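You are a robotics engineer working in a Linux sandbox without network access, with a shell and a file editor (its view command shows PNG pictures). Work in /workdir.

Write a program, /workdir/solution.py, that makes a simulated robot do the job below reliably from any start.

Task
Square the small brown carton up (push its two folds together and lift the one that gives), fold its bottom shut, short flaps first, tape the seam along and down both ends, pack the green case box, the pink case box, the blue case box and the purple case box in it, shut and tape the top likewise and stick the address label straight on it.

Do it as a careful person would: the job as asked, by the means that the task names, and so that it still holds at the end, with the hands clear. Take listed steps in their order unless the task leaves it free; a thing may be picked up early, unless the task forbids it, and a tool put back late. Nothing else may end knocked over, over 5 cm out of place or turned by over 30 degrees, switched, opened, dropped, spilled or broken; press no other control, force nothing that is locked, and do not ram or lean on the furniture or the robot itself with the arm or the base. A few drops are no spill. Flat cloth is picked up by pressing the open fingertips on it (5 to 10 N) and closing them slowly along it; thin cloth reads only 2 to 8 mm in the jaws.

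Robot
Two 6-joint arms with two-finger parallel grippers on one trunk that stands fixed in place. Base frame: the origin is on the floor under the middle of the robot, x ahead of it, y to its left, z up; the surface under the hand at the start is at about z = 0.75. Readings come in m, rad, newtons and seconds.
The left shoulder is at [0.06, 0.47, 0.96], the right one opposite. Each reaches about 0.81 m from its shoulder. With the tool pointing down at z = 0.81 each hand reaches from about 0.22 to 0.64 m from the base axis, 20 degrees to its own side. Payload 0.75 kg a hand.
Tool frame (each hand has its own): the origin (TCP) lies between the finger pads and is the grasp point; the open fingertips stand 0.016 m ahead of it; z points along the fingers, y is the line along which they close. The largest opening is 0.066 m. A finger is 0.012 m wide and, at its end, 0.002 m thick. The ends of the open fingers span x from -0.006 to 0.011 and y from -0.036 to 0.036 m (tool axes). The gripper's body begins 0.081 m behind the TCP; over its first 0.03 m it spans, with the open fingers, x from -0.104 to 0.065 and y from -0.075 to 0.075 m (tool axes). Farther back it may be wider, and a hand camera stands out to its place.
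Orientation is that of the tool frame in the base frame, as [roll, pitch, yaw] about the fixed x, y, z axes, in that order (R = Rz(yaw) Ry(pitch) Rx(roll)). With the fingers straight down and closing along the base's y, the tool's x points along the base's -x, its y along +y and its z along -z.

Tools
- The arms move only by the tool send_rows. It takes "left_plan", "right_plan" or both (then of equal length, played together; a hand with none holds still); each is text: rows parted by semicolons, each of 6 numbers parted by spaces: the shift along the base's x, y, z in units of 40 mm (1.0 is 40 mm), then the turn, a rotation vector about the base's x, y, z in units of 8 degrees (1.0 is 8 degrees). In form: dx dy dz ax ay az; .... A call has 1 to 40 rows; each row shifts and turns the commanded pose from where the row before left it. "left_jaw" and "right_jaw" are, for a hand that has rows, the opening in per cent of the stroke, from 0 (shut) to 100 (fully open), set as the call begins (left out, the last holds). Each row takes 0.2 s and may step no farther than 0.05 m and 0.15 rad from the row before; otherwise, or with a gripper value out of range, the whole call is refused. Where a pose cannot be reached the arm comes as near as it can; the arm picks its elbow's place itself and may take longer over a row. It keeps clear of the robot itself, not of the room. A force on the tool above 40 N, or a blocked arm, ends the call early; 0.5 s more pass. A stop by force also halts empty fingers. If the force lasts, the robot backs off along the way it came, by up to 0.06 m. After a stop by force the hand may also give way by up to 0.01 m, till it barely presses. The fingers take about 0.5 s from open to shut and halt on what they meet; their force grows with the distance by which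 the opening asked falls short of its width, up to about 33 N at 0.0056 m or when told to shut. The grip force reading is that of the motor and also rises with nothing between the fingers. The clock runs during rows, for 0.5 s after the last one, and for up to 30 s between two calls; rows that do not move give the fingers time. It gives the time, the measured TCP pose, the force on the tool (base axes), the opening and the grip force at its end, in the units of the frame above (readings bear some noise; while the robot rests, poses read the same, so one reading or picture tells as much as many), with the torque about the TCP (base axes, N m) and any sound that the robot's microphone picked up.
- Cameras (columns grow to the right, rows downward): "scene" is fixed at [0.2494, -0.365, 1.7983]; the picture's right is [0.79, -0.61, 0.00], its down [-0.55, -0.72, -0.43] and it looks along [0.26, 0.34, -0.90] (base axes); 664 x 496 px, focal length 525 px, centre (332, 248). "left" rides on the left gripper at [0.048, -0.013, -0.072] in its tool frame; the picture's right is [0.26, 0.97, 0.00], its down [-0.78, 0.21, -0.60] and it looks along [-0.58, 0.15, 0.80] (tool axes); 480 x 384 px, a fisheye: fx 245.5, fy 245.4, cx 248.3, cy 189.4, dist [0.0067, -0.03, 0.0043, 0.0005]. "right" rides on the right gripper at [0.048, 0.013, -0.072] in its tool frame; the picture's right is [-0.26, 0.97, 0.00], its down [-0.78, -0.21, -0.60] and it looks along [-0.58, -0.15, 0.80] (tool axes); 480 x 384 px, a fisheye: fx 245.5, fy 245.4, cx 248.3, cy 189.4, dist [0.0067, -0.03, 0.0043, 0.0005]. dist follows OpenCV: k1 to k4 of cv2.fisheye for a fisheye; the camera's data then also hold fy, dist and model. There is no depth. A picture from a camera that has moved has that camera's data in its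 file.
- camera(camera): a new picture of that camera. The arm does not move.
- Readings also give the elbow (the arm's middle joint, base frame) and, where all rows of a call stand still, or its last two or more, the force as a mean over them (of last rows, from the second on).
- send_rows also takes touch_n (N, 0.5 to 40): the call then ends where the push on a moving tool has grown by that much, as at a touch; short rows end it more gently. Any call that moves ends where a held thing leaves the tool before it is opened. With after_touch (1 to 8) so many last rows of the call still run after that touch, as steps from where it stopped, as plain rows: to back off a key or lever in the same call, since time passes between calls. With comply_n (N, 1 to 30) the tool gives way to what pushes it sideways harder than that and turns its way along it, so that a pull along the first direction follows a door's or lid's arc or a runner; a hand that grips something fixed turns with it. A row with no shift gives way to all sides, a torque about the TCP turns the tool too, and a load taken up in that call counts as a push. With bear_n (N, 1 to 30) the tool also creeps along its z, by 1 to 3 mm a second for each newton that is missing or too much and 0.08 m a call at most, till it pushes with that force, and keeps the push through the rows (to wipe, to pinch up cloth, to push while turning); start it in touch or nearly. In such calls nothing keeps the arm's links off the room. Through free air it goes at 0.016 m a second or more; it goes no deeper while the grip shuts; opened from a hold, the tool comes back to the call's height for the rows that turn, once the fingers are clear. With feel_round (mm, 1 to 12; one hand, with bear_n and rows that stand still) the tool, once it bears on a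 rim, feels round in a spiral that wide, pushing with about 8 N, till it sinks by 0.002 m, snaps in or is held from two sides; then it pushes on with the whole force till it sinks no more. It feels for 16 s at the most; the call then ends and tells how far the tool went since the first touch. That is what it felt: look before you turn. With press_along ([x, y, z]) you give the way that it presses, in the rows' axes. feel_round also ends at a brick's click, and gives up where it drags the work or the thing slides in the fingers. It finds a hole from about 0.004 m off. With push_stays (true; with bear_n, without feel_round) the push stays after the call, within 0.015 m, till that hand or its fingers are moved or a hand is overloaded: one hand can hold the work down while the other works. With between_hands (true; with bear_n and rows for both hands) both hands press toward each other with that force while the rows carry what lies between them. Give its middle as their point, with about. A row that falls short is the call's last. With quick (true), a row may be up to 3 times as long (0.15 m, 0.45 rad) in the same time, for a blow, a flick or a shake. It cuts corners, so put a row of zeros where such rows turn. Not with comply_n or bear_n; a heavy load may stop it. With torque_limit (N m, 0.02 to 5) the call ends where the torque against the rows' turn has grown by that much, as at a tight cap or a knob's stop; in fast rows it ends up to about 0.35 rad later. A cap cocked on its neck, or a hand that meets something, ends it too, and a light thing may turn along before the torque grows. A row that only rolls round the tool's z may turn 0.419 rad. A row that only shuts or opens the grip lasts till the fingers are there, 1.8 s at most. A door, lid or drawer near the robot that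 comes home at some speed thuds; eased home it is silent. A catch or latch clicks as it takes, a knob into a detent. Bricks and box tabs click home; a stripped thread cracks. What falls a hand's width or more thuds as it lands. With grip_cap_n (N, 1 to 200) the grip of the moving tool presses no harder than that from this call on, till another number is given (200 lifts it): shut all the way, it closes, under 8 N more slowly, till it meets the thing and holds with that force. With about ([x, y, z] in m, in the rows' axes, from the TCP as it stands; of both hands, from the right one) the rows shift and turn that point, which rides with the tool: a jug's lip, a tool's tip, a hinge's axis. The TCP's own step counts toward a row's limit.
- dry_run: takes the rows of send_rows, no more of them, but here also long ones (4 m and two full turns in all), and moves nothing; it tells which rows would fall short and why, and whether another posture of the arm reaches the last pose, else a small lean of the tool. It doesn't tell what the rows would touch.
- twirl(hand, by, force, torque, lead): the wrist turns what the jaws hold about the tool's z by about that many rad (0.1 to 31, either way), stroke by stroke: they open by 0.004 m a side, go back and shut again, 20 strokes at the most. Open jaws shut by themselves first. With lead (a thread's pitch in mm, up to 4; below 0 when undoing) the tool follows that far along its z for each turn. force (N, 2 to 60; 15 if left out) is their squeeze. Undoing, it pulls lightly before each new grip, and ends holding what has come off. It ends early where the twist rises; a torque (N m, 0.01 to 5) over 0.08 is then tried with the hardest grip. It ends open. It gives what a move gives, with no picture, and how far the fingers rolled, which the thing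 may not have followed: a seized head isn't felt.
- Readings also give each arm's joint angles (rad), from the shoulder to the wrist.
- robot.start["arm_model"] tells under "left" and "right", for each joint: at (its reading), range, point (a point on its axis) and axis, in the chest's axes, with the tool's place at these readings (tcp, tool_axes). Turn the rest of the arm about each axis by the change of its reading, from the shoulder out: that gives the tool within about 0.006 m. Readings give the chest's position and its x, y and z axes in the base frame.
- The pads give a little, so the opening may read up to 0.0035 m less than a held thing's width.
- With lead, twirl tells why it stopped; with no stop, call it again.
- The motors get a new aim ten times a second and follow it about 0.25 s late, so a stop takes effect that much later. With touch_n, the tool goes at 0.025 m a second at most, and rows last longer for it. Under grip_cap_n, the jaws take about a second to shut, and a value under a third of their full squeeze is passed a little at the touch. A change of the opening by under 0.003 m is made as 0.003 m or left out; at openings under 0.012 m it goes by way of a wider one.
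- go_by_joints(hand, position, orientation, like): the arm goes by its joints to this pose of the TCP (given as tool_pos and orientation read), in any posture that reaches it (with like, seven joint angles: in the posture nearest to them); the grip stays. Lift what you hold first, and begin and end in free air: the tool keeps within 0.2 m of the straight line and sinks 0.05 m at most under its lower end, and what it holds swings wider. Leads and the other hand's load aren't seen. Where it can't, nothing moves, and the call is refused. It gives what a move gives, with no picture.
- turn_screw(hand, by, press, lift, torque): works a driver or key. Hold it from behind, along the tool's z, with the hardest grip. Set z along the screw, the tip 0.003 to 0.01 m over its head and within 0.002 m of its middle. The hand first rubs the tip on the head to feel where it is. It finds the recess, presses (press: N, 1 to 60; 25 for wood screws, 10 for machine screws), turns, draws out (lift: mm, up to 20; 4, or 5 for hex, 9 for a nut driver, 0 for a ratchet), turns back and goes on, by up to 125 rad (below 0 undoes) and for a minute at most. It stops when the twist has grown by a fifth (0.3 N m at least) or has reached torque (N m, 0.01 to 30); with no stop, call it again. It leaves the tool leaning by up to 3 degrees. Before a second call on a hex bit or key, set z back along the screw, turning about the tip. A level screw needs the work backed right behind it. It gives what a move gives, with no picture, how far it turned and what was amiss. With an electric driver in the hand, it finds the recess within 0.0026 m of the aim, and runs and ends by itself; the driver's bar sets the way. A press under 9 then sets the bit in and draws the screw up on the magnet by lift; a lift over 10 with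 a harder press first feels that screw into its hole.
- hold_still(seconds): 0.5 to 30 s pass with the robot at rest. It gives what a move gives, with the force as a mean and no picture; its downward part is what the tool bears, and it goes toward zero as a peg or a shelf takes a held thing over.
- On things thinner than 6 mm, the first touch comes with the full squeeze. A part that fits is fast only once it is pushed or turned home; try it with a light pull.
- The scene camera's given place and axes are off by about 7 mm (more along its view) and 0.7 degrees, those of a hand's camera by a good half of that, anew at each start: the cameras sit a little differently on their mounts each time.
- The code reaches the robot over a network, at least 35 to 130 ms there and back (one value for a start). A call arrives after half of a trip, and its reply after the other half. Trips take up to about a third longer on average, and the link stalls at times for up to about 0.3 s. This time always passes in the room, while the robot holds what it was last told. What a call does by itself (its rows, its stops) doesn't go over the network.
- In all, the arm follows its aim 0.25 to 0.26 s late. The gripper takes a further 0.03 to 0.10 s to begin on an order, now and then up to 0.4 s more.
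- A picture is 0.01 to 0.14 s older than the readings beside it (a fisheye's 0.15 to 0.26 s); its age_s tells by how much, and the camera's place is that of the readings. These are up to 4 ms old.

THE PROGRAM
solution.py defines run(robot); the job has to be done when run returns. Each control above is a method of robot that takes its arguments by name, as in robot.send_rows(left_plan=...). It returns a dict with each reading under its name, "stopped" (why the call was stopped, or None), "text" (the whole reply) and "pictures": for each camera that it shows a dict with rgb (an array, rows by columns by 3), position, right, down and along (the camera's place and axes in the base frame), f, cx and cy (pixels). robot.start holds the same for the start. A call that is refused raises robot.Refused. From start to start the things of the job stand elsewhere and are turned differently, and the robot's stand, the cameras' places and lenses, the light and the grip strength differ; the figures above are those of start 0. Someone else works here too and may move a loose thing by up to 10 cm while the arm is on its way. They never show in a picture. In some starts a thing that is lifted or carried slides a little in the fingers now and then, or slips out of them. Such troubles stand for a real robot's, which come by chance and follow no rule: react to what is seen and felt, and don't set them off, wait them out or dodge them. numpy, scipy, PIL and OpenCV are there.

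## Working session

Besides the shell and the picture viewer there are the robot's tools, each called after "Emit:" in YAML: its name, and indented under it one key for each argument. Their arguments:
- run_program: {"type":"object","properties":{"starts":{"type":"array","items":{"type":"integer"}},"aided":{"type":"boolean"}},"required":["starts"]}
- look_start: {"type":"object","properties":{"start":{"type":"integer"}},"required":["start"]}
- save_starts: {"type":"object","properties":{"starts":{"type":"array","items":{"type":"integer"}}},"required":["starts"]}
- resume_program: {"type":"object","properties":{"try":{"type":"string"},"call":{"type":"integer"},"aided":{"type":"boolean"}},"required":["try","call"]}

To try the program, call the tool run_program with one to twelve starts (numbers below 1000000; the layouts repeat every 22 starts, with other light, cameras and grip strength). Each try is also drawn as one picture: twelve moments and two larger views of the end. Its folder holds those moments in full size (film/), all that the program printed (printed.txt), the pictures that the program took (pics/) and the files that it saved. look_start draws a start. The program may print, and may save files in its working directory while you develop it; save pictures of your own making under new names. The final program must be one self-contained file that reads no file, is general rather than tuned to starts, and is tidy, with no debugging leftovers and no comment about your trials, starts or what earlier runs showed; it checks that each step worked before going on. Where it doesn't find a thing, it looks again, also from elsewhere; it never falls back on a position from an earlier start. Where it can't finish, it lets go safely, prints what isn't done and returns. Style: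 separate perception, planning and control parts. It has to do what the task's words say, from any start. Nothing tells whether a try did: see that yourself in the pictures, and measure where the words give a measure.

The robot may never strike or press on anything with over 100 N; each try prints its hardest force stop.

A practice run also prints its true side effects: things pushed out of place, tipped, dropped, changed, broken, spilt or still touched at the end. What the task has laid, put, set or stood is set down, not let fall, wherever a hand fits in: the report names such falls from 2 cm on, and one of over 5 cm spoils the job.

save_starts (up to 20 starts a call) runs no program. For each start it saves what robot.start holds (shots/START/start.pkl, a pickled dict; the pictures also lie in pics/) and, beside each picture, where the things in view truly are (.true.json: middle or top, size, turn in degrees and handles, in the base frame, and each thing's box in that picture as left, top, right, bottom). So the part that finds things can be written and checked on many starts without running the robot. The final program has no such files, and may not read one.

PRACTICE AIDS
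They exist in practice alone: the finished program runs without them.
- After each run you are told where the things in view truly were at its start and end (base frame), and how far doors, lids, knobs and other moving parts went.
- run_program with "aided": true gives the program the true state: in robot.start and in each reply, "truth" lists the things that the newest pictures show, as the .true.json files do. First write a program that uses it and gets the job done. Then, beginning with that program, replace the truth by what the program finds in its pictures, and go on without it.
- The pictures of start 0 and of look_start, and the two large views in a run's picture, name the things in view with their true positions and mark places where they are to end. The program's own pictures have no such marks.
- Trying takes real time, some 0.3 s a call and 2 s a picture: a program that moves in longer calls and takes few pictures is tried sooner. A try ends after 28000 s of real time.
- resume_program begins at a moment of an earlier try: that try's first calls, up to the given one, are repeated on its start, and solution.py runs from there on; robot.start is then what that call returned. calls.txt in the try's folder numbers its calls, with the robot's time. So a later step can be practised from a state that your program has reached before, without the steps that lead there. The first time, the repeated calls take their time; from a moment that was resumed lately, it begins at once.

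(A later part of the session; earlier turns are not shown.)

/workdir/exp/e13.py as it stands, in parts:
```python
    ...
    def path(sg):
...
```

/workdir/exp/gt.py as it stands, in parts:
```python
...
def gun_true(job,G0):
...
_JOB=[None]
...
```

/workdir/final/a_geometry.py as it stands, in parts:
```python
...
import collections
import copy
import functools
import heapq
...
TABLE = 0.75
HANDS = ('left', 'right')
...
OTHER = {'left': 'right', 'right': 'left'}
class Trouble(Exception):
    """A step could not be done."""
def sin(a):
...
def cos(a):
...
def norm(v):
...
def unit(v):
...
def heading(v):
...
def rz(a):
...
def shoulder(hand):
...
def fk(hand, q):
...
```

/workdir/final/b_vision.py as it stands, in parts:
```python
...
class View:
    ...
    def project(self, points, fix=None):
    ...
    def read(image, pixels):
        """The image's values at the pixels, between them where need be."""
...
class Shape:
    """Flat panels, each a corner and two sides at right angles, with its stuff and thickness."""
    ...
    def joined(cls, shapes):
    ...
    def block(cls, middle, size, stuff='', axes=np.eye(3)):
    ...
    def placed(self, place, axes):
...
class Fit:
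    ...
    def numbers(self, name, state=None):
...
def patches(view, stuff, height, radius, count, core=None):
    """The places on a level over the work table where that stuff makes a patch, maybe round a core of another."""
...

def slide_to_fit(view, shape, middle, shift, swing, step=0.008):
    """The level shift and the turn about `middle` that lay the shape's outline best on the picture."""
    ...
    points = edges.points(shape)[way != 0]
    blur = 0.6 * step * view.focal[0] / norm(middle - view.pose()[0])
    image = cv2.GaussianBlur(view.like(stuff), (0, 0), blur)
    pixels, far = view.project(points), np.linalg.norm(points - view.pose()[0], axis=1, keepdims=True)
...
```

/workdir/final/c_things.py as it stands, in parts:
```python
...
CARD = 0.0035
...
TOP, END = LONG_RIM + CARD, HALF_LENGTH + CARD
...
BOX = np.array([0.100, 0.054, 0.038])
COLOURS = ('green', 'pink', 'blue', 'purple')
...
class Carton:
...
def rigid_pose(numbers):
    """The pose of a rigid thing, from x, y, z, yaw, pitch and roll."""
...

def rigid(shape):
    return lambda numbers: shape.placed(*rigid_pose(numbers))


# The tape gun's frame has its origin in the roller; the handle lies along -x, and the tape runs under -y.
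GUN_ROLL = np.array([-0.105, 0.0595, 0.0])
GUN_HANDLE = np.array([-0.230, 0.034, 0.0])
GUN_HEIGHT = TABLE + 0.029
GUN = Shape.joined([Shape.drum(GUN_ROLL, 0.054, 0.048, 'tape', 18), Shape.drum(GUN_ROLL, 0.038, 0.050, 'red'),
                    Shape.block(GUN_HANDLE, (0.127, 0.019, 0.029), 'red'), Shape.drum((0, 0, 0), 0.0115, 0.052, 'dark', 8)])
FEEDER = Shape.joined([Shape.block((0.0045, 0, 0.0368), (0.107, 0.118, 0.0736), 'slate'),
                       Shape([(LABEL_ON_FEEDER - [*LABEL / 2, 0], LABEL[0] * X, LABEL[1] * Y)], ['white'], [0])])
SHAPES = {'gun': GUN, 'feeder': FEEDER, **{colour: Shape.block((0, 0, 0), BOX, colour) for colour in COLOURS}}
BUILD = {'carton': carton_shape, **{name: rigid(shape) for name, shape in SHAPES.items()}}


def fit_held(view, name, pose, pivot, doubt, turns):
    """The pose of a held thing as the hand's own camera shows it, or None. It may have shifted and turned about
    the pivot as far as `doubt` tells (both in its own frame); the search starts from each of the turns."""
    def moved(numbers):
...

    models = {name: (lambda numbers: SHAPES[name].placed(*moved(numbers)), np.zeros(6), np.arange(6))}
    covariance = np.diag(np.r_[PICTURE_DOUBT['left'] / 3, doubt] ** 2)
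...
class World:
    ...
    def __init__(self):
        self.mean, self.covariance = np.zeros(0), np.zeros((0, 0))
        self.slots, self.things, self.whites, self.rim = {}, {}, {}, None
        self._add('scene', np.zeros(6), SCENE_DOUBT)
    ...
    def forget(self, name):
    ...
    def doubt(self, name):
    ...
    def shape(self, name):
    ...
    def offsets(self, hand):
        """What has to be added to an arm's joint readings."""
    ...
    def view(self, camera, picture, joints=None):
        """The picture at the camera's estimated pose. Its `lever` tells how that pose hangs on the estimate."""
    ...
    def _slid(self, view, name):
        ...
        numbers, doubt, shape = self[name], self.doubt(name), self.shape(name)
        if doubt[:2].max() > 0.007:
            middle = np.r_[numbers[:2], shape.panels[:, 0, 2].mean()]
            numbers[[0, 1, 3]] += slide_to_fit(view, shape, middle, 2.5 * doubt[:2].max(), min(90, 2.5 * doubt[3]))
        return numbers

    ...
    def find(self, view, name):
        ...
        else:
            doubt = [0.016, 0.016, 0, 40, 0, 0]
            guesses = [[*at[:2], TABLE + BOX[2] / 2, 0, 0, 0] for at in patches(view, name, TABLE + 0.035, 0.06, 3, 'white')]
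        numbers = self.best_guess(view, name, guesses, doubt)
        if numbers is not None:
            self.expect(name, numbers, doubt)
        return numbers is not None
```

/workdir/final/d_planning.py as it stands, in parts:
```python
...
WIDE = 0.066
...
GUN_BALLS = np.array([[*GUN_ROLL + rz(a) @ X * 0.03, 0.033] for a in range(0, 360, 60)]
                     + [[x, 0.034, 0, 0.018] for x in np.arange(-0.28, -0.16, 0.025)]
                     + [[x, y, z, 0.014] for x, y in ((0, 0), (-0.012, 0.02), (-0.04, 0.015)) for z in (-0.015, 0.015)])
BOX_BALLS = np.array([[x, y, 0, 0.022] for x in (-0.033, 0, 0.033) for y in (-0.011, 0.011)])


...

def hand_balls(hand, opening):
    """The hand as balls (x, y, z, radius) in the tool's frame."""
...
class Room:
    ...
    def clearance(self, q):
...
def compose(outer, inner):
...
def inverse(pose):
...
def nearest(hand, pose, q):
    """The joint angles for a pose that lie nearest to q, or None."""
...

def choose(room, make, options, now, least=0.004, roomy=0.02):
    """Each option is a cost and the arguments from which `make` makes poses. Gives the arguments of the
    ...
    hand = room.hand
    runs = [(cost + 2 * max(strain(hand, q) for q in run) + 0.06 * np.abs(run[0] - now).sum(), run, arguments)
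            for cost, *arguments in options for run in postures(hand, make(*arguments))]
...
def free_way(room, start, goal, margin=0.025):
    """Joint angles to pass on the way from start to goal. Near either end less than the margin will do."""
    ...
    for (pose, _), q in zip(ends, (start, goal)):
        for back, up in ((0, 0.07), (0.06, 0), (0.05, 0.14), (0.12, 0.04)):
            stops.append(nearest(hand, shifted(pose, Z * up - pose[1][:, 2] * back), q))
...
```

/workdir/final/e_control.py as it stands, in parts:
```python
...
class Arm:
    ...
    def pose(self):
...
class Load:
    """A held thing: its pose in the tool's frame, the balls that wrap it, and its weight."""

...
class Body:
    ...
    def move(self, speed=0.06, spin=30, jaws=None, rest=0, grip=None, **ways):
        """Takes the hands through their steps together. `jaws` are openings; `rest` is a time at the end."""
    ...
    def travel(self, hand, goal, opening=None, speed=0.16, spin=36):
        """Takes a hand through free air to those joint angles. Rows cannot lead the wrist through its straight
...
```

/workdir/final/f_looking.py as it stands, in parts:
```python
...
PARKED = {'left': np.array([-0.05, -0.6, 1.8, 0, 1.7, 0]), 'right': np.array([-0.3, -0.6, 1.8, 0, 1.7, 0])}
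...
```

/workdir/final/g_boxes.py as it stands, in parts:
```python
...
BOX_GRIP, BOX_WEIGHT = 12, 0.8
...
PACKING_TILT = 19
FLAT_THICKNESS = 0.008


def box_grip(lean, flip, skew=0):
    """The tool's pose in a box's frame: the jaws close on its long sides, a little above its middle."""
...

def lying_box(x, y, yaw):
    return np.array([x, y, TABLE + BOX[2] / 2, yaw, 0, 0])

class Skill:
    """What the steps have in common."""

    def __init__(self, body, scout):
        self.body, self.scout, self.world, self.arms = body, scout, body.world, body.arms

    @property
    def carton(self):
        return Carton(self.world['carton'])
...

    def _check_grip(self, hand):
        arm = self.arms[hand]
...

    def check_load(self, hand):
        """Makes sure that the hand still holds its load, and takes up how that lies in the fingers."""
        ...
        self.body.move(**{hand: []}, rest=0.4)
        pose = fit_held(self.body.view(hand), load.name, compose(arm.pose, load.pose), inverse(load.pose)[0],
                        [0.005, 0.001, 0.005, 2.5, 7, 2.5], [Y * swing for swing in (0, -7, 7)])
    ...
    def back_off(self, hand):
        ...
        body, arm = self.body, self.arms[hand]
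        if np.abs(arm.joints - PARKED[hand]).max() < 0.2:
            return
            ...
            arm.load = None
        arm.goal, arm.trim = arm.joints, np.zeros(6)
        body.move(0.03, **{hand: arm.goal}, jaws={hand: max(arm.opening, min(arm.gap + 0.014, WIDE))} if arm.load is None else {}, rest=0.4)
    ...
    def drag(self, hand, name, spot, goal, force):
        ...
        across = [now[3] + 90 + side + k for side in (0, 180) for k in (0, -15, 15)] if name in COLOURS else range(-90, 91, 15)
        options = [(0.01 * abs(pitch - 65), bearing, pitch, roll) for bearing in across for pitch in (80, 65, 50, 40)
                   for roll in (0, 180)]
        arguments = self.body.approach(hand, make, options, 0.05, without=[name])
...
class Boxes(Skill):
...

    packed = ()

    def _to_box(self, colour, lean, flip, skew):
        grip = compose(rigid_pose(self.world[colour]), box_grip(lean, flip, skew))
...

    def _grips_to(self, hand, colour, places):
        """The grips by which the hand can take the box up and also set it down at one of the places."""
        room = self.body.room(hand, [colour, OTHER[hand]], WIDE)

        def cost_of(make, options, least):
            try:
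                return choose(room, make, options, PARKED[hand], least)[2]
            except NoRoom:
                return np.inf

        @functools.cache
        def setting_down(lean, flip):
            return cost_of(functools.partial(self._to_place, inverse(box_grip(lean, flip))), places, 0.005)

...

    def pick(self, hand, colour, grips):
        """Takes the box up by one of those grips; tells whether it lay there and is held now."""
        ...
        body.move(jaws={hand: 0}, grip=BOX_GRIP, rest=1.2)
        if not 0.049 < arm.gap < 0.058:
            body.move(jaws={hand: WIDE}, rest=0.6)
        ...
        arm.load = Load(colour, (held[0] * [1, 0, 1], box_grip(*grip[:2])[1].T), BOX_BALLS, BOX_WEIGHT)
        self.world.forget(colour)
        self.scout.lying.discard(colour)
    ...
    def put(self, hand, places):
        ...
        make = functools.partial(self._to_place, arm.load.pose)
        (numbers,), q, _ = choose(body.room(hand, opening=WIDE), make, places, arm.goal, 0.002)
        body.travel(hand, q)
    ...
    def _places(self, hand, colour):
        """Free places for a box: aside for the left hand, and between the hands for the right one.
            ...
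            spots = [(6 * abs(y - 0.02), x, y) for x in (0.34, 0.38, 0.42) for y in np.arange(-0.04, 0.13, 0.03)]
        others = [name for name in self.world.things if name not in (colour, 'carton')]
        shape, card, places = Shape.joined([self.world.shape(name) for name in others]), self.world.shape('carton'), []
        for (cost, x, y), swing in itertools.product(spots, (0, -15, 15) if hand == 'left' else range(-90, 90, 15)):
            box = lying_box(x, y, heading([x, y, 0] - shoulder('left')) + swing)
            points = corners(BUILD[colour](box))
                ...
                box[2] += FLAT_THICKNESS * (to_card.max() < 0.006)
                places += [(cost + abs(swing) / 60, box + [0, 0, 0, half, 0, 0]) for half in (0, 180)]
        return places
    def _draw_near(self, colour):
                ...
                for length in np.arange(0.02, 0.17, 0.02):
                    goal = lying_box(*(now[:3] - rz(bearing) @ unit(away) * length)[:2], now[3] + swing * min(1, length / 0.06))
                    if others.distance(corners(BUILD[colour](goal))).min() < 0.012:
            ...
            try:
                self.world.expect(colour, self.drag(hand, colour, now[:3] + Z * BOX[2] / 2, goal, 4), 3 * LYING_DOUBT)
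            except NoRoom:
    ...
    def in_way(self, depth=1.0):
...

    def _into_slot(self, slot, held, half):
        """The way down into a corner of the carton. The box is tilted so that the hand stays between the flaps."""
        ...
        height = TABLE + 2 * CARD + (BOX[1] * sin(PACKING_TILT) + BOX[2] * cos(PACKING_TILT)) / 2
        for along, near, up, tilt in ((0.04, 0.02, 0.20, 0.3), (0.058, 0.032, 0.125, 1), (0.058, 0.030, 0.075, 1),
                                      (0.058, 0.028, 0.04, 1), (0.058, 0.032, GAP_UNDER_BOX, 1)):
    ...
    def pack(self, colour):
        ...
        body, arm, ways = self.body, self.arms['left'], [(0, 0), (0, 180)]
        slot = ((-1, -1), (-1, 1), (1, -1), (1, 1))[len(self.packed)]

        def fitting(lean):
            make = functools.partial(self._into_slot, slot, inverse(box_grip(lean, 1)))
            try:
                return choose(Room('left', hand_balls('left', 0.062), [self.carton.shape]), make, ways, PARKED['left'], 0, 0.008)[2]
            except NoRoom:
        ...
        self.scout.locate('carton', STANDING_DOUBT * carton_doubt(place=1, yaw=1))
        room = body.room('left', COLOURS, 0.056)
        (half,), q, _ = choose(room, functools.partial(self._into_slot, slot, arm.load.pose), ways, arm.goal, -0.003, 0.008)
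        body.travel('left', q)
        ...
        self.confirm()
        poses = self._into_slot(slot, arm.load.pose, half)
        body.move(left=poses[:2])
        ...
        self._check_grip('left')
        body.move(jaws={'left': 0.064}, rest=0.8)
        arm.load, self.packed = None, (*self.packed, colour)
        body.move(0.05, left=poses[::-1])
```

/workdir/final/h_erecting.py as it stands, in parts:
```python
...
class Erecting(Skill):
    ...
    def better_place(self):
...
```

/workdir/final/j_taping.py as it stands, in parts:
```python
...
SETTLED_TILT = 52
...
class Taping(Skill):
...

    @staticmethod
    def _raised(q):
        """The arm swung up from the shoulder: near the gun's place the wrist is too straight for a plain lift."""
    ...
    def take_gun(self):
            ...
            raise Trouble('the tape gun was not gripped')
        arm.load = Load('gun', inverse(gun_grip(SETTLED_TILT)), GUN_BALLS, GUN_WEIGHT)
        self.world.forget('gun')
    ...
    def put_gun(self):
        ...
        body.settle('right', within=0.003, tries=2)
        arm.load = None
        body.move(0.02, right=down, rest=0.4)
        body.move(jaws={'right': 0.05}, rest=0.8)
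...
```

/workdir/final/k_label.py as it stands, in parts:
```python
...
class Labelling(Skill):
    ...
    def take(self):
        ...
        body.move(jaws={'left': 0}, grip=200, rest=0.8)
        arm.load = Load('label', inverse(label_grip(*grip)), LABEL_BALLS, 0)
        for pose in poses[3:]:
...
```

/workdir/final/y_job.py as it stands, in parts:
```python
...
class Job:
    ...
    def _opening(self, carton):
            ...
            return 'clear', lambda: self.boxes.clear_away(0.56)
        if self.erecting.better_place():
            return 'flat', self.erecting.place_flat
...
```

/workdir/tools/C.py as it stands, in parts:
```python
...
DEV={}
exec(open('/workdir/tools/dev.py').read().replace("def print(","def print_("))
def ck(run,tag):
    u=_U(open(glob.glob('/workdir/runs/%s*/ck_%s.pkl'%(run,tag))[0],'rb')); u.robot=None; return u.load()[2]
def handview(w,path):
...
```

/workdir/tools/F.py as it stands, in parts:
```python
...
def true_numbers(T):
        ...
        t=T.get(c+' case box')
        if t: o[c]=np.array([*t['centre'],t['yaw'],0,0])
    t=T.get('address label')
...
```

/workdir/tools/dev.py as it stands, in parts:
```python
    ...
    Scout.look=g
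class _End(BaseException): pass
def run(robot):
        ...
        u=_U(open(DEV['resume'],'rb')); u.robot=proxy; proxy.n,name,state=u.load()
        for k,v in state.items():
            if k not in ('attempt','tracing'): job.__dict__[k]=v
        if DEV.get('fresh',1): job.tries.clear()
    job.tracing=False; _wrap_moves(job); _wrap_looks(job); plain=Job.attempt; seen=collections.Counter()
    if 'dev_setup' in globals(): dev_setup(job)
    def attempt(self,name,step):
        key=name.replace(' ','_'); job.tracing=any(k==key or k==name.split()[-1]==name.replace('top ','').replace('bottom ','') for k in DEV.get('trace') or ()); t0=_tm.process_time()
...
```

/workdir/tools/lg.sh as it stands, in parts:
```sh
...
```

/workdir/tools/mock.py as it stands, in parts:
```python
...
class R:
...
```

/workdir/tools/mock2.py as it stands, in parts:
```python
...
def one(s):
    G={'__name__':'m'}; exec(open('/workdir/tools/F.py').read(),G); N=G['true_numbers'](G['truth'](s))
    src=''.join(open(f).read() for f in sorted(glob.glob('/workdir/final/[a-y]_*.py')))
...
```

```bash
cd /workdir && ls runs/083_start0 | grep -v -E '^look|^ck_' ; tools/lg.sh 083_start0 . 60 200; echo; tools/lg.sh 083_start3 . 60 200; grep -n '#70[0-3]' runs/083_start2/log.txt
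```

```text
calls.txt
film
film.png
log.txt
pics
printed.txt
solution.py
 est [493 -142 756] yaw -2.9 roll -90 sh -88.0 up [0 0 0 0]
 tru th []
== survey #39 t56
 #64 STOP stopped in row 5 (left hand): the held thing left the tool; the commanded pose is now the 
 at #64 _send:1145 < move:1171 < pick:1543 < clear_away:1621
 #64 |L tip 375 186 832 e(0 0 0) F(-3 3 0) g38.0
 est [493 -142 756] yaw -2.9 roll -90 sh -88.0 up [0 0 0 0]
 tru [494 -141 758] yaw -2.5 t [1. -0.04 -0. ] th [2.0] bot 0 0 ? 0 top 0 0 ? ?
Trouble at "clear": stopped in row 5 (left hand): the held thing left the tool; the commanded pose is now the measured one
== clear #65 t94
 est [493 -143 758] yaw -3.0 roll -90 sh -87.3 up [0 0 0 0]
 tru [495 -141 757] yaw -2.4 t [1. -0.04 0.01] th [2.0] bot 0 0 -0 0 top ? ? -0 0
== recover #83 t122
 est [493 -143 758] yaw -3.0 roll -90 sh -87.1 up [0 0 0 0]
 tru front [0.498, -0.056, 0.752] yaw -2.0 tilt 0 
== clear2 #117 t171
 est [427 -159 758] yaw 1.4 roll -90 sh -87.1 up [0 0 0 0]
 tru front [0.423, -0.072, 0.752] yaw 2.0 tilt 0 
== flat #128 t192
 #130 look right pur!
 #136 look right pur!
 #142 look right pur!
 #148 look right pur!
 #154 look right pur!
 #160 look right pur!
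 #166 look right pur!
 est [427 -159 758] yaw 1.2 roll -90 sh -87.1 up [0 0 0 0]
 tru th []
== fetch #205 t330
 est [429 -140 839] yaw 0.5 roll -90 sh 2.0 up [0 0 0 0]
 tru front [0.428, -0.142, 0.752] yaw 1.0 tilt 0 th [92.3] bot ? ? -0 ?
== square #228 t389
 est [415 -97 886] yaw -0.3 sh -0.3 up [1 1 0 0]
 tru front [0.326, -0.094, 0.886] yaw 0.0 tilt 90 th [89.3] bot ? ? -0 ?
== stand #240 t421
 est [414 -96 886] yaw -0.4 sh -0.6 up [82 1 83 -1]
 tru [414 -93 886] yaw 0.5 t [-0. 0. -1.] th [89.3] bot 82 0 83 0 top 0 ? -0 ?
== bottom_short #266 t480
 est [416 -96 886] yaw -1.6 sh 0.7 up [86 38 87 -1]
 tru [415 -93 886] yaw -0.8 t [-0. 0. -1.] th [90.5] bot 85 37 87 0 top 0 1 -0 ?
== bottom_fork #291 t533
 est [417 -97 886] yaw -1.8 sh 1.5 up [88 53 88 52]
 tru [417 -94 886] yaw -1.1 t [-0. -0. -1.] th [91.3] bot 88 53 88 53 top 0 ? -0 ?
== bottom_long #311 t587
 est [433 -156 886] yaw 55.3 sh -2.0 up [88 52 89 52]
 tru [434 -153 886] yaw 56.1 t [-0. 0. -1.] th [87.7] bot 89 52 89 53 top 0 0 ? 1
== slide_to_bottom_gun #345 t640
 est [433 -156 886] yaw 55.3 sh -2.1 up [88 52 89 52]
 tru [434 -154 886] yaw 56.0 t [0. 0. -1.] th [87.7] bot 89 52 89 53 top 0 ? -0 ?
== bottom_gun #355 t661
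 est [433 -156 886] yaw 55.2 sh -2.1 up [90 90 90 89]
 tru [438 -157 886] yaw 56.0 t [-0. 0. -1.] th [92.1] bot 89 53 ? 53 top 0 ? ? ?
== bottom_tape #407 t748
 est [433 -156 886] yaw 55.2 sh -2.1 up [90 90 90 89]
 tru front [0.393, -0.232, 0.886] yaw 56.0 tilt 90 
== bottom_back #419 t780
 est [408 48 886] yaw 1.2 sh -1.4 up [90 90 90 89]
 tru [405 50 886] yaw 1.6 t [-0. -0. -1.] th [87.7] bot 89 53 89 53 top 0 1 -0 ?
== slide_to_flip #449 t837
 #477 look scene car!

 est [429 -154 756] yaw -3.1 roll -90 sh -88.0 up [0 0 0 0]
 tru th []
== survey #39 t56
 est [429 -154 756] yaw -3.1 roll -90 sh -88.0 up [0 0 0 0]
 tru front [0.437, -0.069, 0.752] yaw -3.0 tilt 0 
== clear #70 t102
 est [425 -156 756] yaw -2.4 roll -90 sh -88.0 up [0 0 0 0]
 tru front [0.432, -0.071, 0.752] yaw -2.0 tilt 0 
== flat #81 t121
 est [425 -156 756] yaw -2.1 roll -90 sh -88.0 up [0 0 0 0]
 tru front [0.431, -0.072, 0.752] yaw -2.0 tilt 0 
== flat2 #91 t138
 #99 STOP stopped in row 5 (right hand): the held thing left the tool; the commanded pose is now the
 at #99 _send:1145 < move:1171 < pick:1543 < clear_away:1621
 #99 |R tip 655 -256 827 e(0 0 0) F(-2 -1 -1) g34.6
 est [425 -156 756] yaw -2.0 roll -90 sh -88.0 up [0 0 0 0]
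 tru [428 -156 758] yaw -1.8 t [1. -0.03 0.01] th [2.0] bot ? 0 ? 0 top 0 0 ? 0
Trouble at "fetch": stopped in row 5 (right hand): the held thing left the tool; the commanded pose is now the measured one
== fetch #100 t154
 est [425 -156 757] yaw -2.2 roll -90 sh -88.0 up [0 0 0 0]
 tru [428 -157 757] yaw -1.9 t [1. -0.03 0. ] th [2.0] bot 0 0 -0 0 top 0 ? -0 ?
== recover #119 t188
 #131 STOP stopped in row 5 (right hand): the held thing left the tool; the commanded pose is now the
 #131:thud
 at #131 _send:1145 < move:1171 < travel:1229 < put:1551
 #131 |R tip 634 7 987 e(0 0 0) F(0 -1 1) g29.4
 est [425 -156 756] yaw -2.1 roll -90 sh -88.0 up [0 0 0 0]
 tru [428 -156 758] yaw -1.8 t [1. -0.03 0. ] th [2.0] bot 0 0 ? ? top 0 0 ? 0
Trouble at "fetch": stopped in row 5 (right hand): the held thing left the tool; the commanded pose is now the measured one
== fetch2 #132 t212
 est [425 -156 756] yaw -2.1 roll -90 sh -88.0 up [0 0 0 0]
 tru [428 -157 757] yaw -1.9 t [1. -0.03 0. ] th [2.0] bot 0 0 -0 0 top 0 ? -0 ?
== recover2 #153 t250
 at #181 _draw_near:1604 < clear_away:1626
 #181 
 est [426 -156 757] yaw -2.1 roll -90 sh -87.9 up [0 0 0 0]
 tru th []
Trouble at "fetch": the purple box cannot be reached
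== fetch3 #182 t300
 est [426 -156 757] yaw -2.2 roll -90 sh -87.8 up [0 0 0 0]
 tru [428 -157 757] yaw -1.9 t [1. -0.03 0. ] th [2.0] bot 0 0 -0 0 top 0 ? -0 ?
== recover3 #191 t312
 at #193 _draw_near:1604 < clear_away:1626
 #193 
 est [426 -156 757] yaw -2.2 roll -90 sh -87.8 up [0 0 0 0]
 tru front [0.431, -0.072, 0.752] yaw -2.0 tilt 0 
Trouble at "fetch": the purple box cannot be reached
== fetch4 #194 t322
 est [425 -156 757] yaw -2.2 roll -90 sh -87.8 up [0 0 0 0]
 tru [428 -157 757] yaw -1.9 t [1. -0.03 0. ] th [2.0] bot 0 0 -0 0 top 0 ? -0 ?
== recover4 #203 t334
 at #205 _draw_near:1604 < clear_away:1626
 #205 
 est [425 -156 757] yaw -2.2 roll -90 sh -87.8 up [0 0 0 0]
 tru front [0.431, -0.072, 0.752] yaw -2.0 tilt 0 
FAILED fetch #206 Trouble('the purple box cannot be reached')
103:  #700 heard rip
104:  #701 heard snap, rip
105:  #702 heard snap, rip
106:  #703 heard rip
```

```bash
cd /workdir && python3 tools/lk.py 083_start0 3 0.8 130 131 133 136 166 172; sed -n '56,66p' runs/083_start0/calls.txt | cut -c1-220; sed -n '696,708p' runs/083_start2/calls.txt | cut -c1-250
```

```text
56 81.3 s send_rows
57 81.3 s camera
58 85.6 s send_rows
59 85.6 s camera
60 86.0 s camera
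61 87.5 s send_rows
62 89.0 s send_rows
63 91.5 s send_rows
64 93.6 s send_rows
65 93.6 s camera
66 95.0 s send_rows
696 1317.9 s send_rows
697 1318.7 s send_rows
698 1319.5 s send_rows
699 1320.3 s send_rows
700 1321.8 s send_rows
701 1322.8 s send_rows
702 1324.1 s send_rows
703 1325.7 s send_rows
704 1327.2 s send_rows
705 1329.0 s send_rows
706 1330.3 s send_rows
707 1331.5 s send_rows
708 1333.0 s send_rows
```

View /workdir/view/a.png

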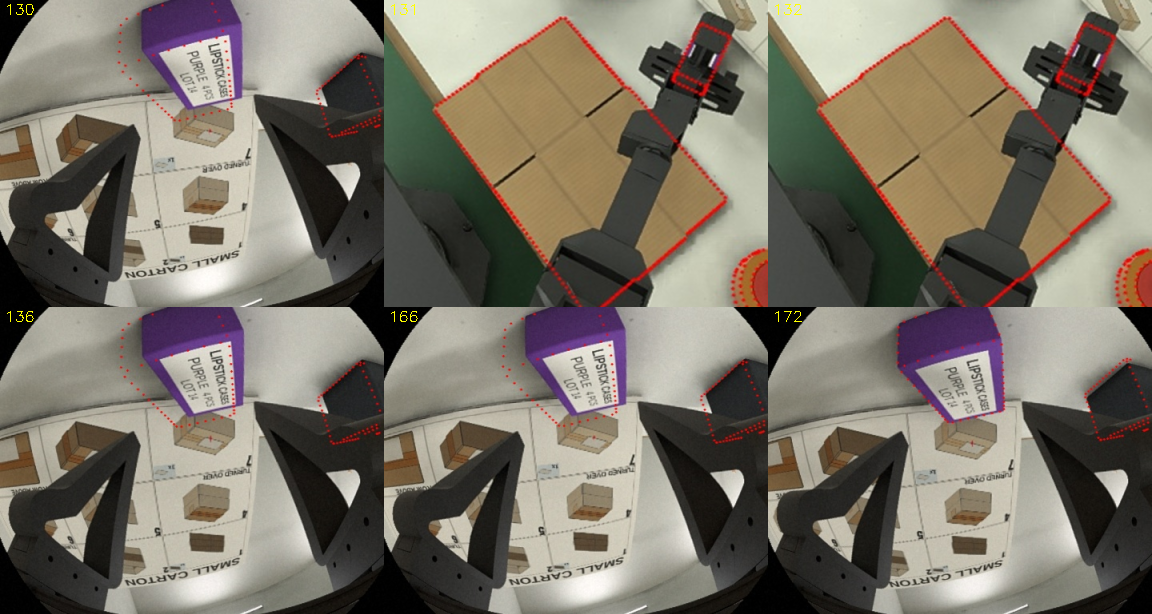

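```bash
cd /workdir && cat tools/mock_hooks.py; nproc
```

```text
class _Mock:
    class Refused(Exception): pass
    def __init__(s,start):
        s.start=start; s.q={h:np.delete(np.array(start[h+'_joint angles']),2) for h in HANDS}; s.cmd={h:fk(h,s.q[h]) for h in HANDS}; s.gap=dict.fromkeys(HANDS,WIDE); s.held=dict.fromkeys(HANDS,0); s.t=0; s.job=None; s.worst={}
    def reply(s):
        r={'stopped':None,'time_s':s.t}
        for h in HANDS: r.update({h+'_joint angles':np.insert(s.q[h],2,0),h+'_finger_gap':s.gap[h],h+'_contact_force':[0,0,0]})
        return r
    def note(s,key,c,lim):
        if c<lim:
            import sys; f=sys._getframe(); names=[]
            while f: names.append(f); f=f.f_back
            f=[f for f in names if isinstance(f.f_locals.get('self'),(Skill,Scout))][0]
            k='%s:%d %s'%(f.f_code.co_name,f.f_lineno,key); s.worst[k]=min(s.worst.get(k,9),c)
    def send_rows(s,**a):
        rows={h:np.array([[float(x) for x in r.split()] for r in a[h+'_plan'].split(';')]) for h in HANDS if h+'_plan' in a}
        assert len({len(r) for r in rows.values()})==1; b=s.job.body; w=s.job.world
        for h in rows:
            assert np.linalg.norm(rows[h][:,:3],axis=1).max()*.04<=.05 and np.linalg.norm(rows[h][:,3:],axis=1).max()*math.radians(8)<=.15
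            if h+'_jaw' in a:
                g=a[h+'_jaw']/100*WIDE; p,R=fk(h,s.q[h])
                if g>=s.held[h]: s.held[h]=0
                if g<s.gap[h] and not s.held[h]:
                    for n,wd in [(c,.054) for c in COLOURS]+[('gun',.0216)]:
                        if n in w and g<wd<s.gap[h] and w.shape(n).distance(p[None])[0]<.021: s.held[h]=wd
                s.gap[h]=max(g,s.held[h])
        for k in range(len(rows[h])):
            for h in rows:
                r=rows[h][k]; s.cmd[h]=(s.cmd[h][0]+r[:3]*.04,turn(r[3:]*math.radians(8))@s.cmd[h][1]); q=nearest(h,s.cmd[h],s.q[h])
                assert q is not None and np.abs(q-s.q[h]).max()<1,'jump %s %s'%(s.q[h],q)
                s.q[h]=q
            s.t+=.2
            if k%2==0:
                for h in rows:
                    balls=arm_balls(h,s.q[h],b.arms[h].balls(s.gap[h])); o=OTHER[h]
                    s.note(h[0]+' arms',gaps(balls,arm_balls(o,s.q[o],b.arms[o].balls(s.gap[o]))).min(),.004)
                    s.note(h[0]+' furniture',(FURNITURE.distance(balls[:,:3])-balls[:,3]).min(),.004)
                    s.note(h[0]+' reach',.6-stretch(h,s.cmd[h]),.015); s.note(h[0]+' q5',abs(s.q[h][4])/1e3,.00012)
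                    for n in w.things:
                        if n!='carton' and not (n in COLOURS+('gun',) and w.shape(n).distance(s.cmd[h][0][None])[0]<.03): s.note(h[0]+' '+n,(w.shape(n).distance(balls[:,:3])-balls[:,3]).min(),.002)
        s.t+=.5; return s.reply()
    def go_by_joints(s,hand,position,orientation,like):
        s.cmd[hand]=(np.array(position),Rotation.from_euler('xyz',orientation).as_matrix()); s.q[hand]=nearest(hand,s.cmd[hand],np.delete(like,2)); s.t+=1.5; return s.reply()
    def hold_still(s,seconds): s.t+=seconds; return s.reply()
def mock(start,N):
    SAG[:]=0; PLAY[:]=0; PLAY_UNDER_LOAD[:]=0; STIFFNESS[:]=1e9; m=_Mock(start)
    if 'gun' not in N: c=Carton(N['carton']); N['gun']=np.array([.62,corners(c.shape)[:,1].min()-.165,GUN_HEIGHT,5,0,0])
    def look(self,camera,sought=None):
        for n in self.lying:
            if n not in self.world: self.world.expect(n,N[n],np.ones(len(N[n])))
        return dict.fromkeys(self.world.things,True)
    Scout.look=look; World.unsure=lambda s,h:0
    init=Job.__init__
    def init2(self,robot): init(self,robot); m.job=self
    Job.__init__=init2
    if 'mock_more' in globals(): mock_more(m)
    job=run(m)
    print('t%.0f n%d'%(m.t,job.body.robot.n),'; '.join('%s %.1f'%(k,v*1e3) for k,v in m.worst.items()))
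def mock_more(m):
    Skill.check_load=lambda self,hand:None
    Skill.confirm=lambda self:None
2
```

```bash
cd /workdir && cat > /tmp/e1.py <<'EOF'
import sys; sys.path.insert(0,'tools'); from ed import *
# vision: the coarse search's step follows the distance
sub('b',"def slide_to_fit(view, shape, middle, shift, swing, step=0.008):","def slide_to_fit(view, shape, middle, shift, swing):")
sub('b',"""    blur = 0.6 * step * view.focal[0] / norm(middle - view.pose()[0])
""","""    distance = norm(middle - view.pose()[0])
    step = min(0.008, max(0.03 * distance, shift / 12))
    blur = 0.6 * step * view.focal[0] / distance
""")
sub('c',"""        if doubt[:2].max() > 0.007:
            middle = np.r_[numbers[:2], shape.panels[:, 0, 2].mean()]
""","""        middle = np.r_[numbers[:2], shape.panels[:, 0, 2].mean()]
        if doubt[:2].max() > min(0.007, 0.025 * norm(middle - view.pose()[0])):
""")
# boxes in any resting state
sub('c',"""def rigid(shape):
    return lambda numbers: shape.placed(*rigid_pose(numbers))
""","""def rigid(shape):
    return lambda numbers: shape.placed(*rigid_pose(numbers))


def box_size(width):
    \"\"\"A box's frame has x along its length; its seventh number is its width, which tells what side it lies on.\"\"\"
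    return np.array([BOX[0], width, BOX[1] + BOX[2] - width])


def box_shape(colour, numbers):
    return Shape.block((0, 0, 0), box_size(numbers[6]), colour).placed(*rigid_pose(numbers))


def resting_box(x, y, yaw, width, pitch=0):
    \"\"\"The numbers of a box on the table; at pitch 90 it stands on end.\"\"\"
    return np.array([x, y, TABLE + box_size(width)[0 if pitch else 2] / 2, yaw, pitch, 0, width])
""")
cut('c',"SHAPES = {","\n\ndef fit_held","""BUILD = {'carton': carton_shape, 'gun': rigid(GUN), 'feeder': rigid(FEEDER),
         **{colour: functools.partial(box_shape, colour) for colour in COLOURS}}
""")
sub('c',"def fit_held(view, name, pose,","def fit_held(view, shape, pose,")
sub('c',"models = {name: (lambda numbers: SHAPES[name].placed(*moved(numbers)), np.zeros(6), np.arange(6))}","name = 'held'\n    models = {name: (lambda numbers: shape.placed(*moved(numbers)), np.zeros(6), np.arange(6))}")
cut('c',"            doubt = [0.016, 0.016, 0, 40, 0, 0]","        numbers = self.best_guess","""            doubt = [0.016, 0.016, 0, 40, 0, 0]
            guesses = [resting_box(*at[:2], 0, BOX[1]) for at in patches(view, name, TABLE + 0.035, 0.06, 3, 'white')]
            if name in self.fallen:
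                doubt[2] = 0.003
                guesses += [resting_box(*at[:2], 0, *side) for side in ((BOX[1], 0), (BOX[2], 0), (BOX[1], 90))
                            for at in patches(view, name, resting_box(0, 0, 0, *side)[2], 0.06, 2)]
""")
sub('c',"self.slots, self.things, self.whites, self.rim = {}, {}, {}, None","self.slots, self.things, self.whites, self.rim, self.fallen = {}, {}, {}, None, set()")
sub('d',"BOX_BALLS = np.array([[x, y, 0, 0.022] for x in (-0.033, 0, 0.033) for y in (-0.011, 0.011)])\n","")
sub('d',"def hand_balls(hand, opening):","""def box_balls(width):
    return np.array([[x, *side * (box_size(width)[1:] - BOX[2]) * 0.7, 0.022] for x in (-0.033, 0, 0.033) for side in (-1, 1)])


def hand_balls(hand, opening):""")
sub('d',"def choose(room, make, options, now, least=0.004, roomy=0.02):","def choose(room, make, options, now, least=0.004, roomy=0.02, laziness=0.06):")
sub('d',"+ 0.06 * np.abs(run[0] - now).sum()","+ laziness * np.abs(run[0] - now).sum()")
cut('e','''    """A held thing: its pose''',"    @property\n    def middle",'''    """A held thing: its pose in the tool's frame, its shape, the balls that wrap it, and its weight."""

    def __init__(self, name, pose, shape, balls, weight):
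        self.name, self.pose, self.shape, self.balls, self.weight = name, pose, shape, balls, weight

''')
sub('j',"Load('gun', inverse(gun_grip(SETTLED_TILT)), GUN_BALLS","Load('gun', inverse(gun_grip(SETTLED_TILT)), GUN, GUN_BALLS")
sub('k',"inverse(label_grip(*grip)), LABEL_BALLS","inverse(label_grip(*grip)), None, LABEL_BALLS")
sub('g',"fit_held(self.body.view(hand), load.name,","fit_held(self.body.view(hand), load.shape,")
cut('g',"def lying_box(","class Skill","")
cut('g',"    def _check_grip(self, hand):","    def check_load",'''    def _lost(self, hand):
        """Tells whether the load has left the fingers; if so, it is to be looked for on the table."""
        arm = self.arms[hand]
        if arm.load is None or arm.load.name == 'label' or arm.gap > 0.015:
            return False
        self.scout.lying.add(arm.load.name)
        self.world.fallen.add(arm.load.name)
        arm.load = None
        return True

    def _check_grip(self, hand):
        if self._lost(hand):
            raise Trouble(f'the {hand} hand has lost what it held')

''')
cut('g',"        if np.abs(arm.joints - PARKED[hand]).max() < 0.2:","        arm.goal, arm.trim = arm.joints",'''        body.move(**{hand: []}, rest=1.0)
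        self._lost(hand)
        if np.abs(arm.joints - PARKED[hand]).max() < 0.2:
            return
''')
sub('g',"""        options = [(0.01 * abs(pitch - 65), bearing, pitch, roll) for bearing in across for pitch in (80, 65, 50, 40)
                   for roll in (0, 180)]""","""        options = [((90 - pitch) / 15, bearing, pitch, roll) for bearing in across for pitch in (88, 80, 72, 62, 50, 40)
                   for roll in (0, 180)]""")
cut('g',"    def _grips_to(self, hand, colour, places):","    def pick(",'''    def _grips_to(self, hand, colour, places):
        """The grips by which the hand can take the box up and set it down at one of the places. Those cost
        least that need little turning of the joints in between, which keeps the box low and steady."""
        room, grips = self.body.room(hand, [colour, OTHER[hand]], WIDE), []
        for lean, flip in itertools.product(LEANS, (1, -1)):
            with contextlib.suppress(NoRoom):
                skews = [(abs(lean) / 90 + abs(skew) / 15, lean, flip, skew) for skew in (0, -9, 9)]
                grip, q, cost = choose(room, functools.partial(self._to_box, colour), skews, PARKED[hand], 0.002)
                setting_down = functools.partial(self._to_place, inverse(box_grip(lean, flip)))
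                grips.append((cost + choose(room, setting_down, places, q, 0.005, laziness=CARRYING_LAZINESS)[2], *grip))
        return grips

''')
cut('g',"    @staticmethod\n    def grips(","    @staticmethod\n    def _to_place","")
sub('g',"FLAT_THICKNESS = 0.008\n","FLAT_THICKNESS = 0.008\nLEANS = (0, -15, 15, -30, 30, -45, 45, -55, 55)\nCARRYING_LAZINESS = 0.6\n")
sub('a',"import copy\n","import contextlib\nimport copy\n")
cut('g',"        if not 0.049 < arm.gap < 0.058:","        self.world.forget(colour)",'''        if abs(arm.gap - before[6]) > 0.005:
            body.move(jaws={hand: WIDE}, rest=0.6)
            body.move(**{hand: poses[3]})
            self.world.forget(colour)
            self.world.fallen.add(colour)
            raise Trouble(f'the {colour} box was not gripped')
        held = compose(inverse(arm.pose), rigid_pose(self.world[colour]))
        arm.load = Load(colour, (held[0] * [1, 0, 1], box_grip(*grip[:2])[1].T), Shape.block((0, 0, 0), box_size(before[6]), colour),
                        box_balls(before[6]), BOX_WEIGHT)
        self.widths[colour] = before[6]
''')
sub('g',"""    packed = ()

""","""    def __init__(self, body, scout):
        super().__init__(body, scout)
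        self.packed, self.widths = [], {}

""")
sub('g',"make, places, arm.goal, 0.002)","make, places, arm.goal, 0.002, laziness=CARRYING_LAZINESS)")
sub('g',"""        others = [name for name in self.world.things if name not in (colour, 'carton')]
""","""        others = [name for name in self.world.things if name not in (colour, 'carton')]
        width = self.world[colour][6] if colour in self.world else self.widths[colour]
""")
sub('g',"box = lying_box(x, y, heading([x, y, 0] - shoulder('left')) + swing)","box = resting_box(x, y, heading([x, y, 0] - shoulder('left')) + swing, width)")
sub('g',"box + [0, 0, 0, half, 0, 0])","box + [0, 0, 0, half, 0, 0, 0])")
sub('g',"goal = lying_box(*(now[:3] - rz(bearing) @ unit(away) * length)[:2], now[3] + swing * min(1, length / 0.06))",
 "goal = now + np.r_[-rz(bearing) @ unit(away) * length, swing * min(1, length / 0.06), 0, 0, 0]")
sub('g',"now[:3] + Z * BOX[2] / 2, goal, 4)","now[:3] + Z * (now[2] - TABLE), goal, 4)")
cut('g',"    def _into_slot(self, slot, held, half):","        for along, near, up, tilt in",'''    def _into_slot(self, slot, width, held, half):
        """The way down into a corner of the carton. The box is tilted so that the hand stays between the flaps."""
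        carton, poses = self.carton, []
        height = TABLE + 2 * CARD + box_size(width) @ [0, sin(PACKING_TILT), cos(PACKING_TILT)] / 2
''')
sub('g',"""[len(self.packed)]

""","""[len(self.packed)]
        width = self.world[colour][6]

""")
sub('g',"self._into_slot, slot, inverse","self._into_slot, slot, width, inverse")
sub('g',"hand_balls('left', 0.062)","hand_balls('left', width + 0.008)")
sub('g',"room = body.room('left', COLOURS, 0.056)","room = body.room('left', COLOURS, width + 0.002)")
sub('g',"self._into_slot, slot, arm.load.pose)","self._into_slot, slot, width, arm.load.pose)")
sub('g',"self._into_slot(slot, arm.load.pose, half)","self._into_slot(slot, width, arm.load.pose, half)")
sub('g',"jaws={'left': 0.064}","jaws={'left': width + 0.010}")
sub('g',"arm.load, self.packed = None, (*self.packed, colour)","arm.load = None\n        self.packed.append(colour)")
sub('y',"if self.erecting.better_place():","if self.tries['flat'] < 4 and self.erecting.better_place():")
sub('tools/F.py',"np.array([*t['centre'],t['yaw'],0,0])","np.array([*t['centre'],t['yaw'],0,0,.054])")
sub('tools/mock_hooks.py',"""                    s.note(h[0]+' furniture'""","""                    if b.arms[h].load is not None and b.arms[h].load.name in COLOURS and (w['carton'][4] or w['carton'][10]<45): s.high=max(getattr(s,'high',0),compose(s.cmd[h],b.arms[h].load.pose)[0][2]-.769)
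                    s.note(h[0]+' furniture'""")
sub('tools/mock_hooks.py',"    print('t%.0f n%d'%","    sys.stderr.write('%.0f '%(m.high*1e3))\n    print('t%.0f n%d'%")
sub('tools/mock_hooks.py',"class _Mock:","import sys\nclass _Mock:")
sub('tools/mock_hooks.py',"            import sys; f=","            f=")
EOF
python3 /tmp/e1.py && time python3 tools/mock2.py 0-21 square
```

```text
116 117 184 130 120 116 122 116 120 122 117 130 115 130 116 123 130 115 122 136 130 130 
real	1m9.423s
user	2m14.744s
sys	0m0.249s
```

```bash
cd /workdir && python3 - <<'EOF'
import sys; sys.path.insert(0,'tools'); from ed import *
sub('d',"((0, 0.07), (0.06, 0), (0.05, 0.14), (0.12, 0.04))","((0, 0.025), (0, 0.07), (0.06, 0), (0.05, 0.14), (0.12, 0.04))")
EOF
time python3 tools/mock2.py 0-7 square
cat > exp/snap.py <<'EOF'
def snap(job,tag,cams=('scene','left','right')):
    b=job.body; p=b.robot; arm=b.arms['right']; b.move(right=[],rest=0.4)
    g=gun_true(job,compose(arm.wanted,arm.load.pose)[1]); pics={c:p.camera(camera=c)['pictures'][c] for c in cams}
    c=job.taping.carton; e=(compose(arm.pose,arm.load.pose)[0]-c.at(0,0,TOP))*1e3
    print('snap',tag,'kin %.0f %.0f %.0f'%(e@c.along,e@c.near,e[2]),g)
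    _P(open('snap_%s.pkl'%tag,'wb')).dump((job.world,{k:dict(v) for k,v in pics.items()},{h:a.reading for h,a in b.arms.items()},arm.load.pose,g))
EOF
cat > exp/x6.py <<'EOF'
def dev_setup(job): _JOB[0]=job; DEV['heard']=0
def dev_top_tape(job):
    T=job.taping; body=job.body; arm=body.arms['right']; wall=END+ROLLER
    T._hold_flaps(); body.travel('right', nearest('right', T._ready(), np.zeros(6)), speed=0.1, spin=25); snap(job,'a'); T.check_load('right'); snap(job,'b')
    body.move(right=T._gun_at(-wall-.02,.035,70)); snap(job,'c')
    body.move(right=T._gun_at(-END+.01,.035,62)); snap(job,'d')
    body.move(right=[T._gun_at(-wall-.04,.035,70),T._gun_at(-wall - 0.04, -0.05, 80), T._gun_at(-wall - 0.012, -0.05, 84)]); snap(job,'e')
    raise _End
dev_bottom_tape=dev_top_tape
EOF
cat exp/gt.py exp/snap.py exp/x6.py > /tmp/x.py; ./build.py from=083_start0:bottom_gun extra=/tmp/x.py
```

```text
resume 083_start0 355115 117 184 127 
real	0m20.830s
user	0m40.735s
sys	0m0.135s
```

```bash
cd /workdir && python3 - <<'EOF'
import sys; sys.path.insert(0,'tools'); from ed import *
sub('tools/dev.py',"""        for k,v in state.items():
            if k not in ('attempt','tracing'): job.__dict__[k]=v
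""","""        for k,v in state.items():
            if k not in ('attempt','tracing'):
                if k in job.__dict__ and hasattr(v,'__dict__'): v.__dict__.update({a:b for a,b in job.__dict__[k].__dict__.items() if a not in v.__dict__})
                job.__dict__[k]=v
        upgrade(job)
""")
sub('tools/dev.py',"class _End(","""def upgrade(job):
    w=job.world; job.boxes.packed=list(job.boxes.packed)
    for c in COLOURS:
        if c in w and len(w.things[c][0])==6: w.things[c]=(np.r_[w.things[c][0],.054],w.things[c][1])
    l=job.body.arms['right'].load
    if l is not None and l.name=='gun': l.shape=GUN
class _End(""")
EOF
./build.py from=083_start0:bottom_gun extra=/tmp/x.py
cat > /tmp/t.py <<'EOF'
exec(open('/workdir/tools/C.py').read())
job=ck('083_start3','flat2'); upgrade(job); job.world.fallen=set(); job.boxes.widths={}
B=job.boxes; b=job.body; w=job.world
for c in B.in_way():
  for hand in HANDS:
    pl=B._places(hand,c); gr=B._grips_to(hand,c,pl)
    if not gr: continue
    room=b.room(hand,[c],WIDE); grip,q,_=choose(room,functools.partial(B._to_box,c),gr,PARKED[hand],.002)
    q=nearest(hand,B._to_box(c,*grip)[3],q); arm=b.arms[hand]; arm.load=Load(c,inverse(box_grip(*grip[:2])),None,box_balls(.054),1)
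    room=b.room(hand,[c],WIDE); (n,),q2,_=choose(room,functools.partial(B._to_place,arm.load.pose),pl,q,.002,laziness=.6)
    way=[q]+free_way(room,q,q2); print(c,hand,w[c][:4],grip,n[:4],room.clearance(q),room.clearance(q2))
    for a,bb in zip(way,way[1:]): print(np.round(a,2),[ '%.0f/%.0f'%((compose(fk(hand,x),arm.load.pose)[0][2]-.769)*1e3,room.clearance(x)*1e3) for x in np.linspace(a,bb,6)])
    print([ '%.0f/%.0f'%((compose(fk(hand,x),arm.load.pose)[0][2]-.769)*1e3,room.clearance(x)*1e3) for x in np.linspace(q,q2,6)]); arm.load=None
EOF
python3 /tmp/t.py
```

```text
resume 083_start0 355Traceback (most recent call last):
  File "/tmp/t.py", line 2, in <module>
    job=ck('083_start3','flat2'); upgrade(job); job.world.fallen=set(); job.boxes.widths={}
                                  ~~~~~~~^^^^^
  File "<string>", line 93, in upgrade
AttributeError: 'dict' object has no attribute 'world'
```

Emit:
resume_program:
  try: "083_start0"
  call: 355
  aided: true

```text
start 0: the program ran to its end; ended at 697 s after 40 calls; force stops 0; side effects: order carton back bottom is still touched; order carton front bottom is still touched; order gun is still touched; picture: runs/088_start0/film.png
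truly, at the start (base frame, m): small brown carton middle [0.498, -0.056, 0.752], turned -92.0 degrees; green case box middle [0.535, 0.256, 0.769], turned -120.0 degrees; small brown carton inside top [0.453, -0.054, 0.838], turned -92.0 degrees; pink case box middle [0.374, 0.186, 0.769], turned 5.0 degrees; blue case box middle [0.501, 0.141, 0.769], turned 14.0 degrees; purple case box middle [0.69, -0.155, 0.769], turned 26.0 degrees; address label middle [0.655, 0.1, 0.825], turned -76.0 degrees; small brown carton back bottom flap middle [0.397, -0.222, 0.762], turned to 0.0 degrees (shut 90.0, open 0.0); small brown carton front bottom flap middle [0.404, -0.052, 0.752], turned to 0.0 degrees (shut 90.0, open 0.0); small brown carton left bottom flap middle [0.41, -0.017, 0.759], turned to 0.0 degrees (shut 90.0, open 0.0); small brown carton back wall middle [0.491, -0.225, 0.762], turned to 178.0 degrees (shut 90.0, open 0.0); small brown carton left wall middle [0.5, -0.021, 0.759], turned to 2.0 degrees (shut 90.0, open 0.0); small brown carton back top flap middle [0.585, -0.229, 0.762], turned to 0.0 degrees (shut 90.0, open 0.0); label feeder middle [0.68, 0.106, 0.787], turned -76.0 degrees; small brown carton left top flap middle [0.589, -0.024, 0.759], turned to 0.0 degrees (shut 90.0, open 0.0); small brown carton front top flap middle [0.592, -0.06, 0.752], turned to 0.0 degrees (shut 90.0, open 0.0)
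truly, at the end (base frame, m): small brown carton middle [0.383, -0.224, 0.886], turned -34.0 degrees; green case box middle [0.392, 0.442, 0.769], turned 175.0 degrees; small brown carton inside top [0.431, -0.152, 0.931], turned -34.0 degrees; pink case box middle [0.394, 0.562, 0.769], turned 15.0 degrees; blue case box middle [0.536, 0.444, 0.769], turned -3.0 degrees; purple case box middle [0.531, 0.561, 0.769], turned 11.0 degrees; address label middle [0.655, 0.1, 0.825], turned -76.0 degrees; small brown carton left bottom flap middle [0.368, -0.111, 0.933], turned to 90.0 degrees (shut 90.0, open 0.0); red tape gun middle [0.585, -0.257, 1.038], turned -58.0 degrees; small brown carton left wall middle [0.333, -0.085, 0.886], turned to 87.7 degrees (shut 90.0, open 0.0); small brown carton front bottom flap middle [0.407, -0.188, 0.937], turned to 90.3 degrees (shut 90.0, open 0.0); small brown carton back bottom flap middle [0.461, -0.119, 0.937], turned to 90.3 degrees (shut 90.0, open 0.0); small brown carton back wall middle [0.485, -0.083, 0.886], turned to 92.3 degrees (shut 90.0, open 0.0); small brown carton left top flap middle [0.333, -0.085, 0.796], turned to 0.0 degrees (shut 90.0, open 0.0); small brown carton right bottom flap middle [0.5, -0.196, 0.933], turned to 90.0 degrees (shut 90.0, open 0.0); small brown carton right wall middle [0.535, -0.222, 0.886], turned to 87.7 degrees (shut 90.0, open 0.0)
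truly, parts that move: small brown carton back bottom flap turns from 90 (shut) to 0 (open) degrees: 0 at the start, 0 to 90.3 on the way, 90.3 at the end; small brown carton front bottom flap turns from 90 (shut) to 0 (open) degrees: 0 at the start, 0 to 90.3 on the way, 90.3 at the end; small brown carton left bottom flap turns from 90 (shut) to 0 (open) degrees: 0 at the start, 0 to 90 on the way, 90 at the end; small brown carton back wall turns from 90 (shut) to 0 (open) degrees: 178 at the start, 92.3 to 178 on the way, 92.3 at the end; small brown carton left wall turns from 90 (shut) to 0 (open) degrees: 2 at the start, 2 to 87.7 on the way, 87.7 at the end; small brown carton back top flap turns from 90 (shut) to 0 (open) degrees: 0 at the start, 0 to 0.8 on the way, 0.8 at the end; small brown carton left top flap turns from 90 (shut) to 0 (open) degrees: 0 at the start, 0 to 0 on the way, 0 at the end; small brown carton front top flap turns from 90 (shut) to 0 (open) degrees: 0 at the start, 0 to 0.2 on the way, 0.2 at the end
```

```bash
cd /workdir && tools/lg.sh 088 . 30; sed -i "s/return u.load()\[2\]/return types.SimpleNamespace(**u.load()[2])/; 1a import types" tools/C.py; python3 /tmp/t.py; python3 - <<'EOF'
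exec(open('/workdir/tools/C.py').read())
ims=[]
for t in 'ace':
    u=_U(open(glob.glob('runs/088*/snap_%s.pkl'%t)[0],'rb')); u.robot=None; w,pics,rd,lp,g=u.load()
    pose=compose(fk('right',rd['right']+w.offsets('right')),lp); row=[]
    for c in ('scene','left','right'):
        v=w.view(c,pics[c],rd.get(c)); im=overlay(v,Shape.joined([GUN.placed(*pose),w.shape('carton')]),scale=2 if c=='scene' else 1)
        if c=='scene':
            p=v.project(pose[0]+pose[1]@GUN_ROLL*.5)*2; im=cv2.getRectSubPix(im,(480,384),tuple(p))
        row.append(im)
    ims.append(np.hstack(row))
Image.fromarray(np.vstack(ims)).save('view/a.png')
EOF
```

```text
snap a kin -192 0 30 a-190 n44 h37 al68 roll14 |C 433 -154 y55 fl 90 90 0 ?
snap b kin -191 40 35 a-191 n44 h38 al67 roll14 |C 433 -154 y55 fl 90 90 0 ?
snap c kin -155 -1 33 a-154 n4 h33 al70 roll3 |C 433 -154 y55 fl 90 90 0 ?
snap d kin -114 -0 32 a-116 n5 h34 al61 roll3 |C 433 -154 y55 fl 90 90 0 ?
snap e kin -147 1 -49 a-150 n9 h-48 al83 roll3 |C 433 -153 y55 fl 90 90 ? ?Traceback (most recent call last):
  File "/tmp/t.py", line 2, in <module>
    job=ck('083_start3','flat2'); upgrade(job); job.world.fallen=set(); job.boxes.widths={}
                                  ~~~~~~~^^^^^
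  File "<string>", line 93, in upgrade
AttributeError: 'Boxes' object has no attribute 'packed'. Did you mean: 'pack'?
```

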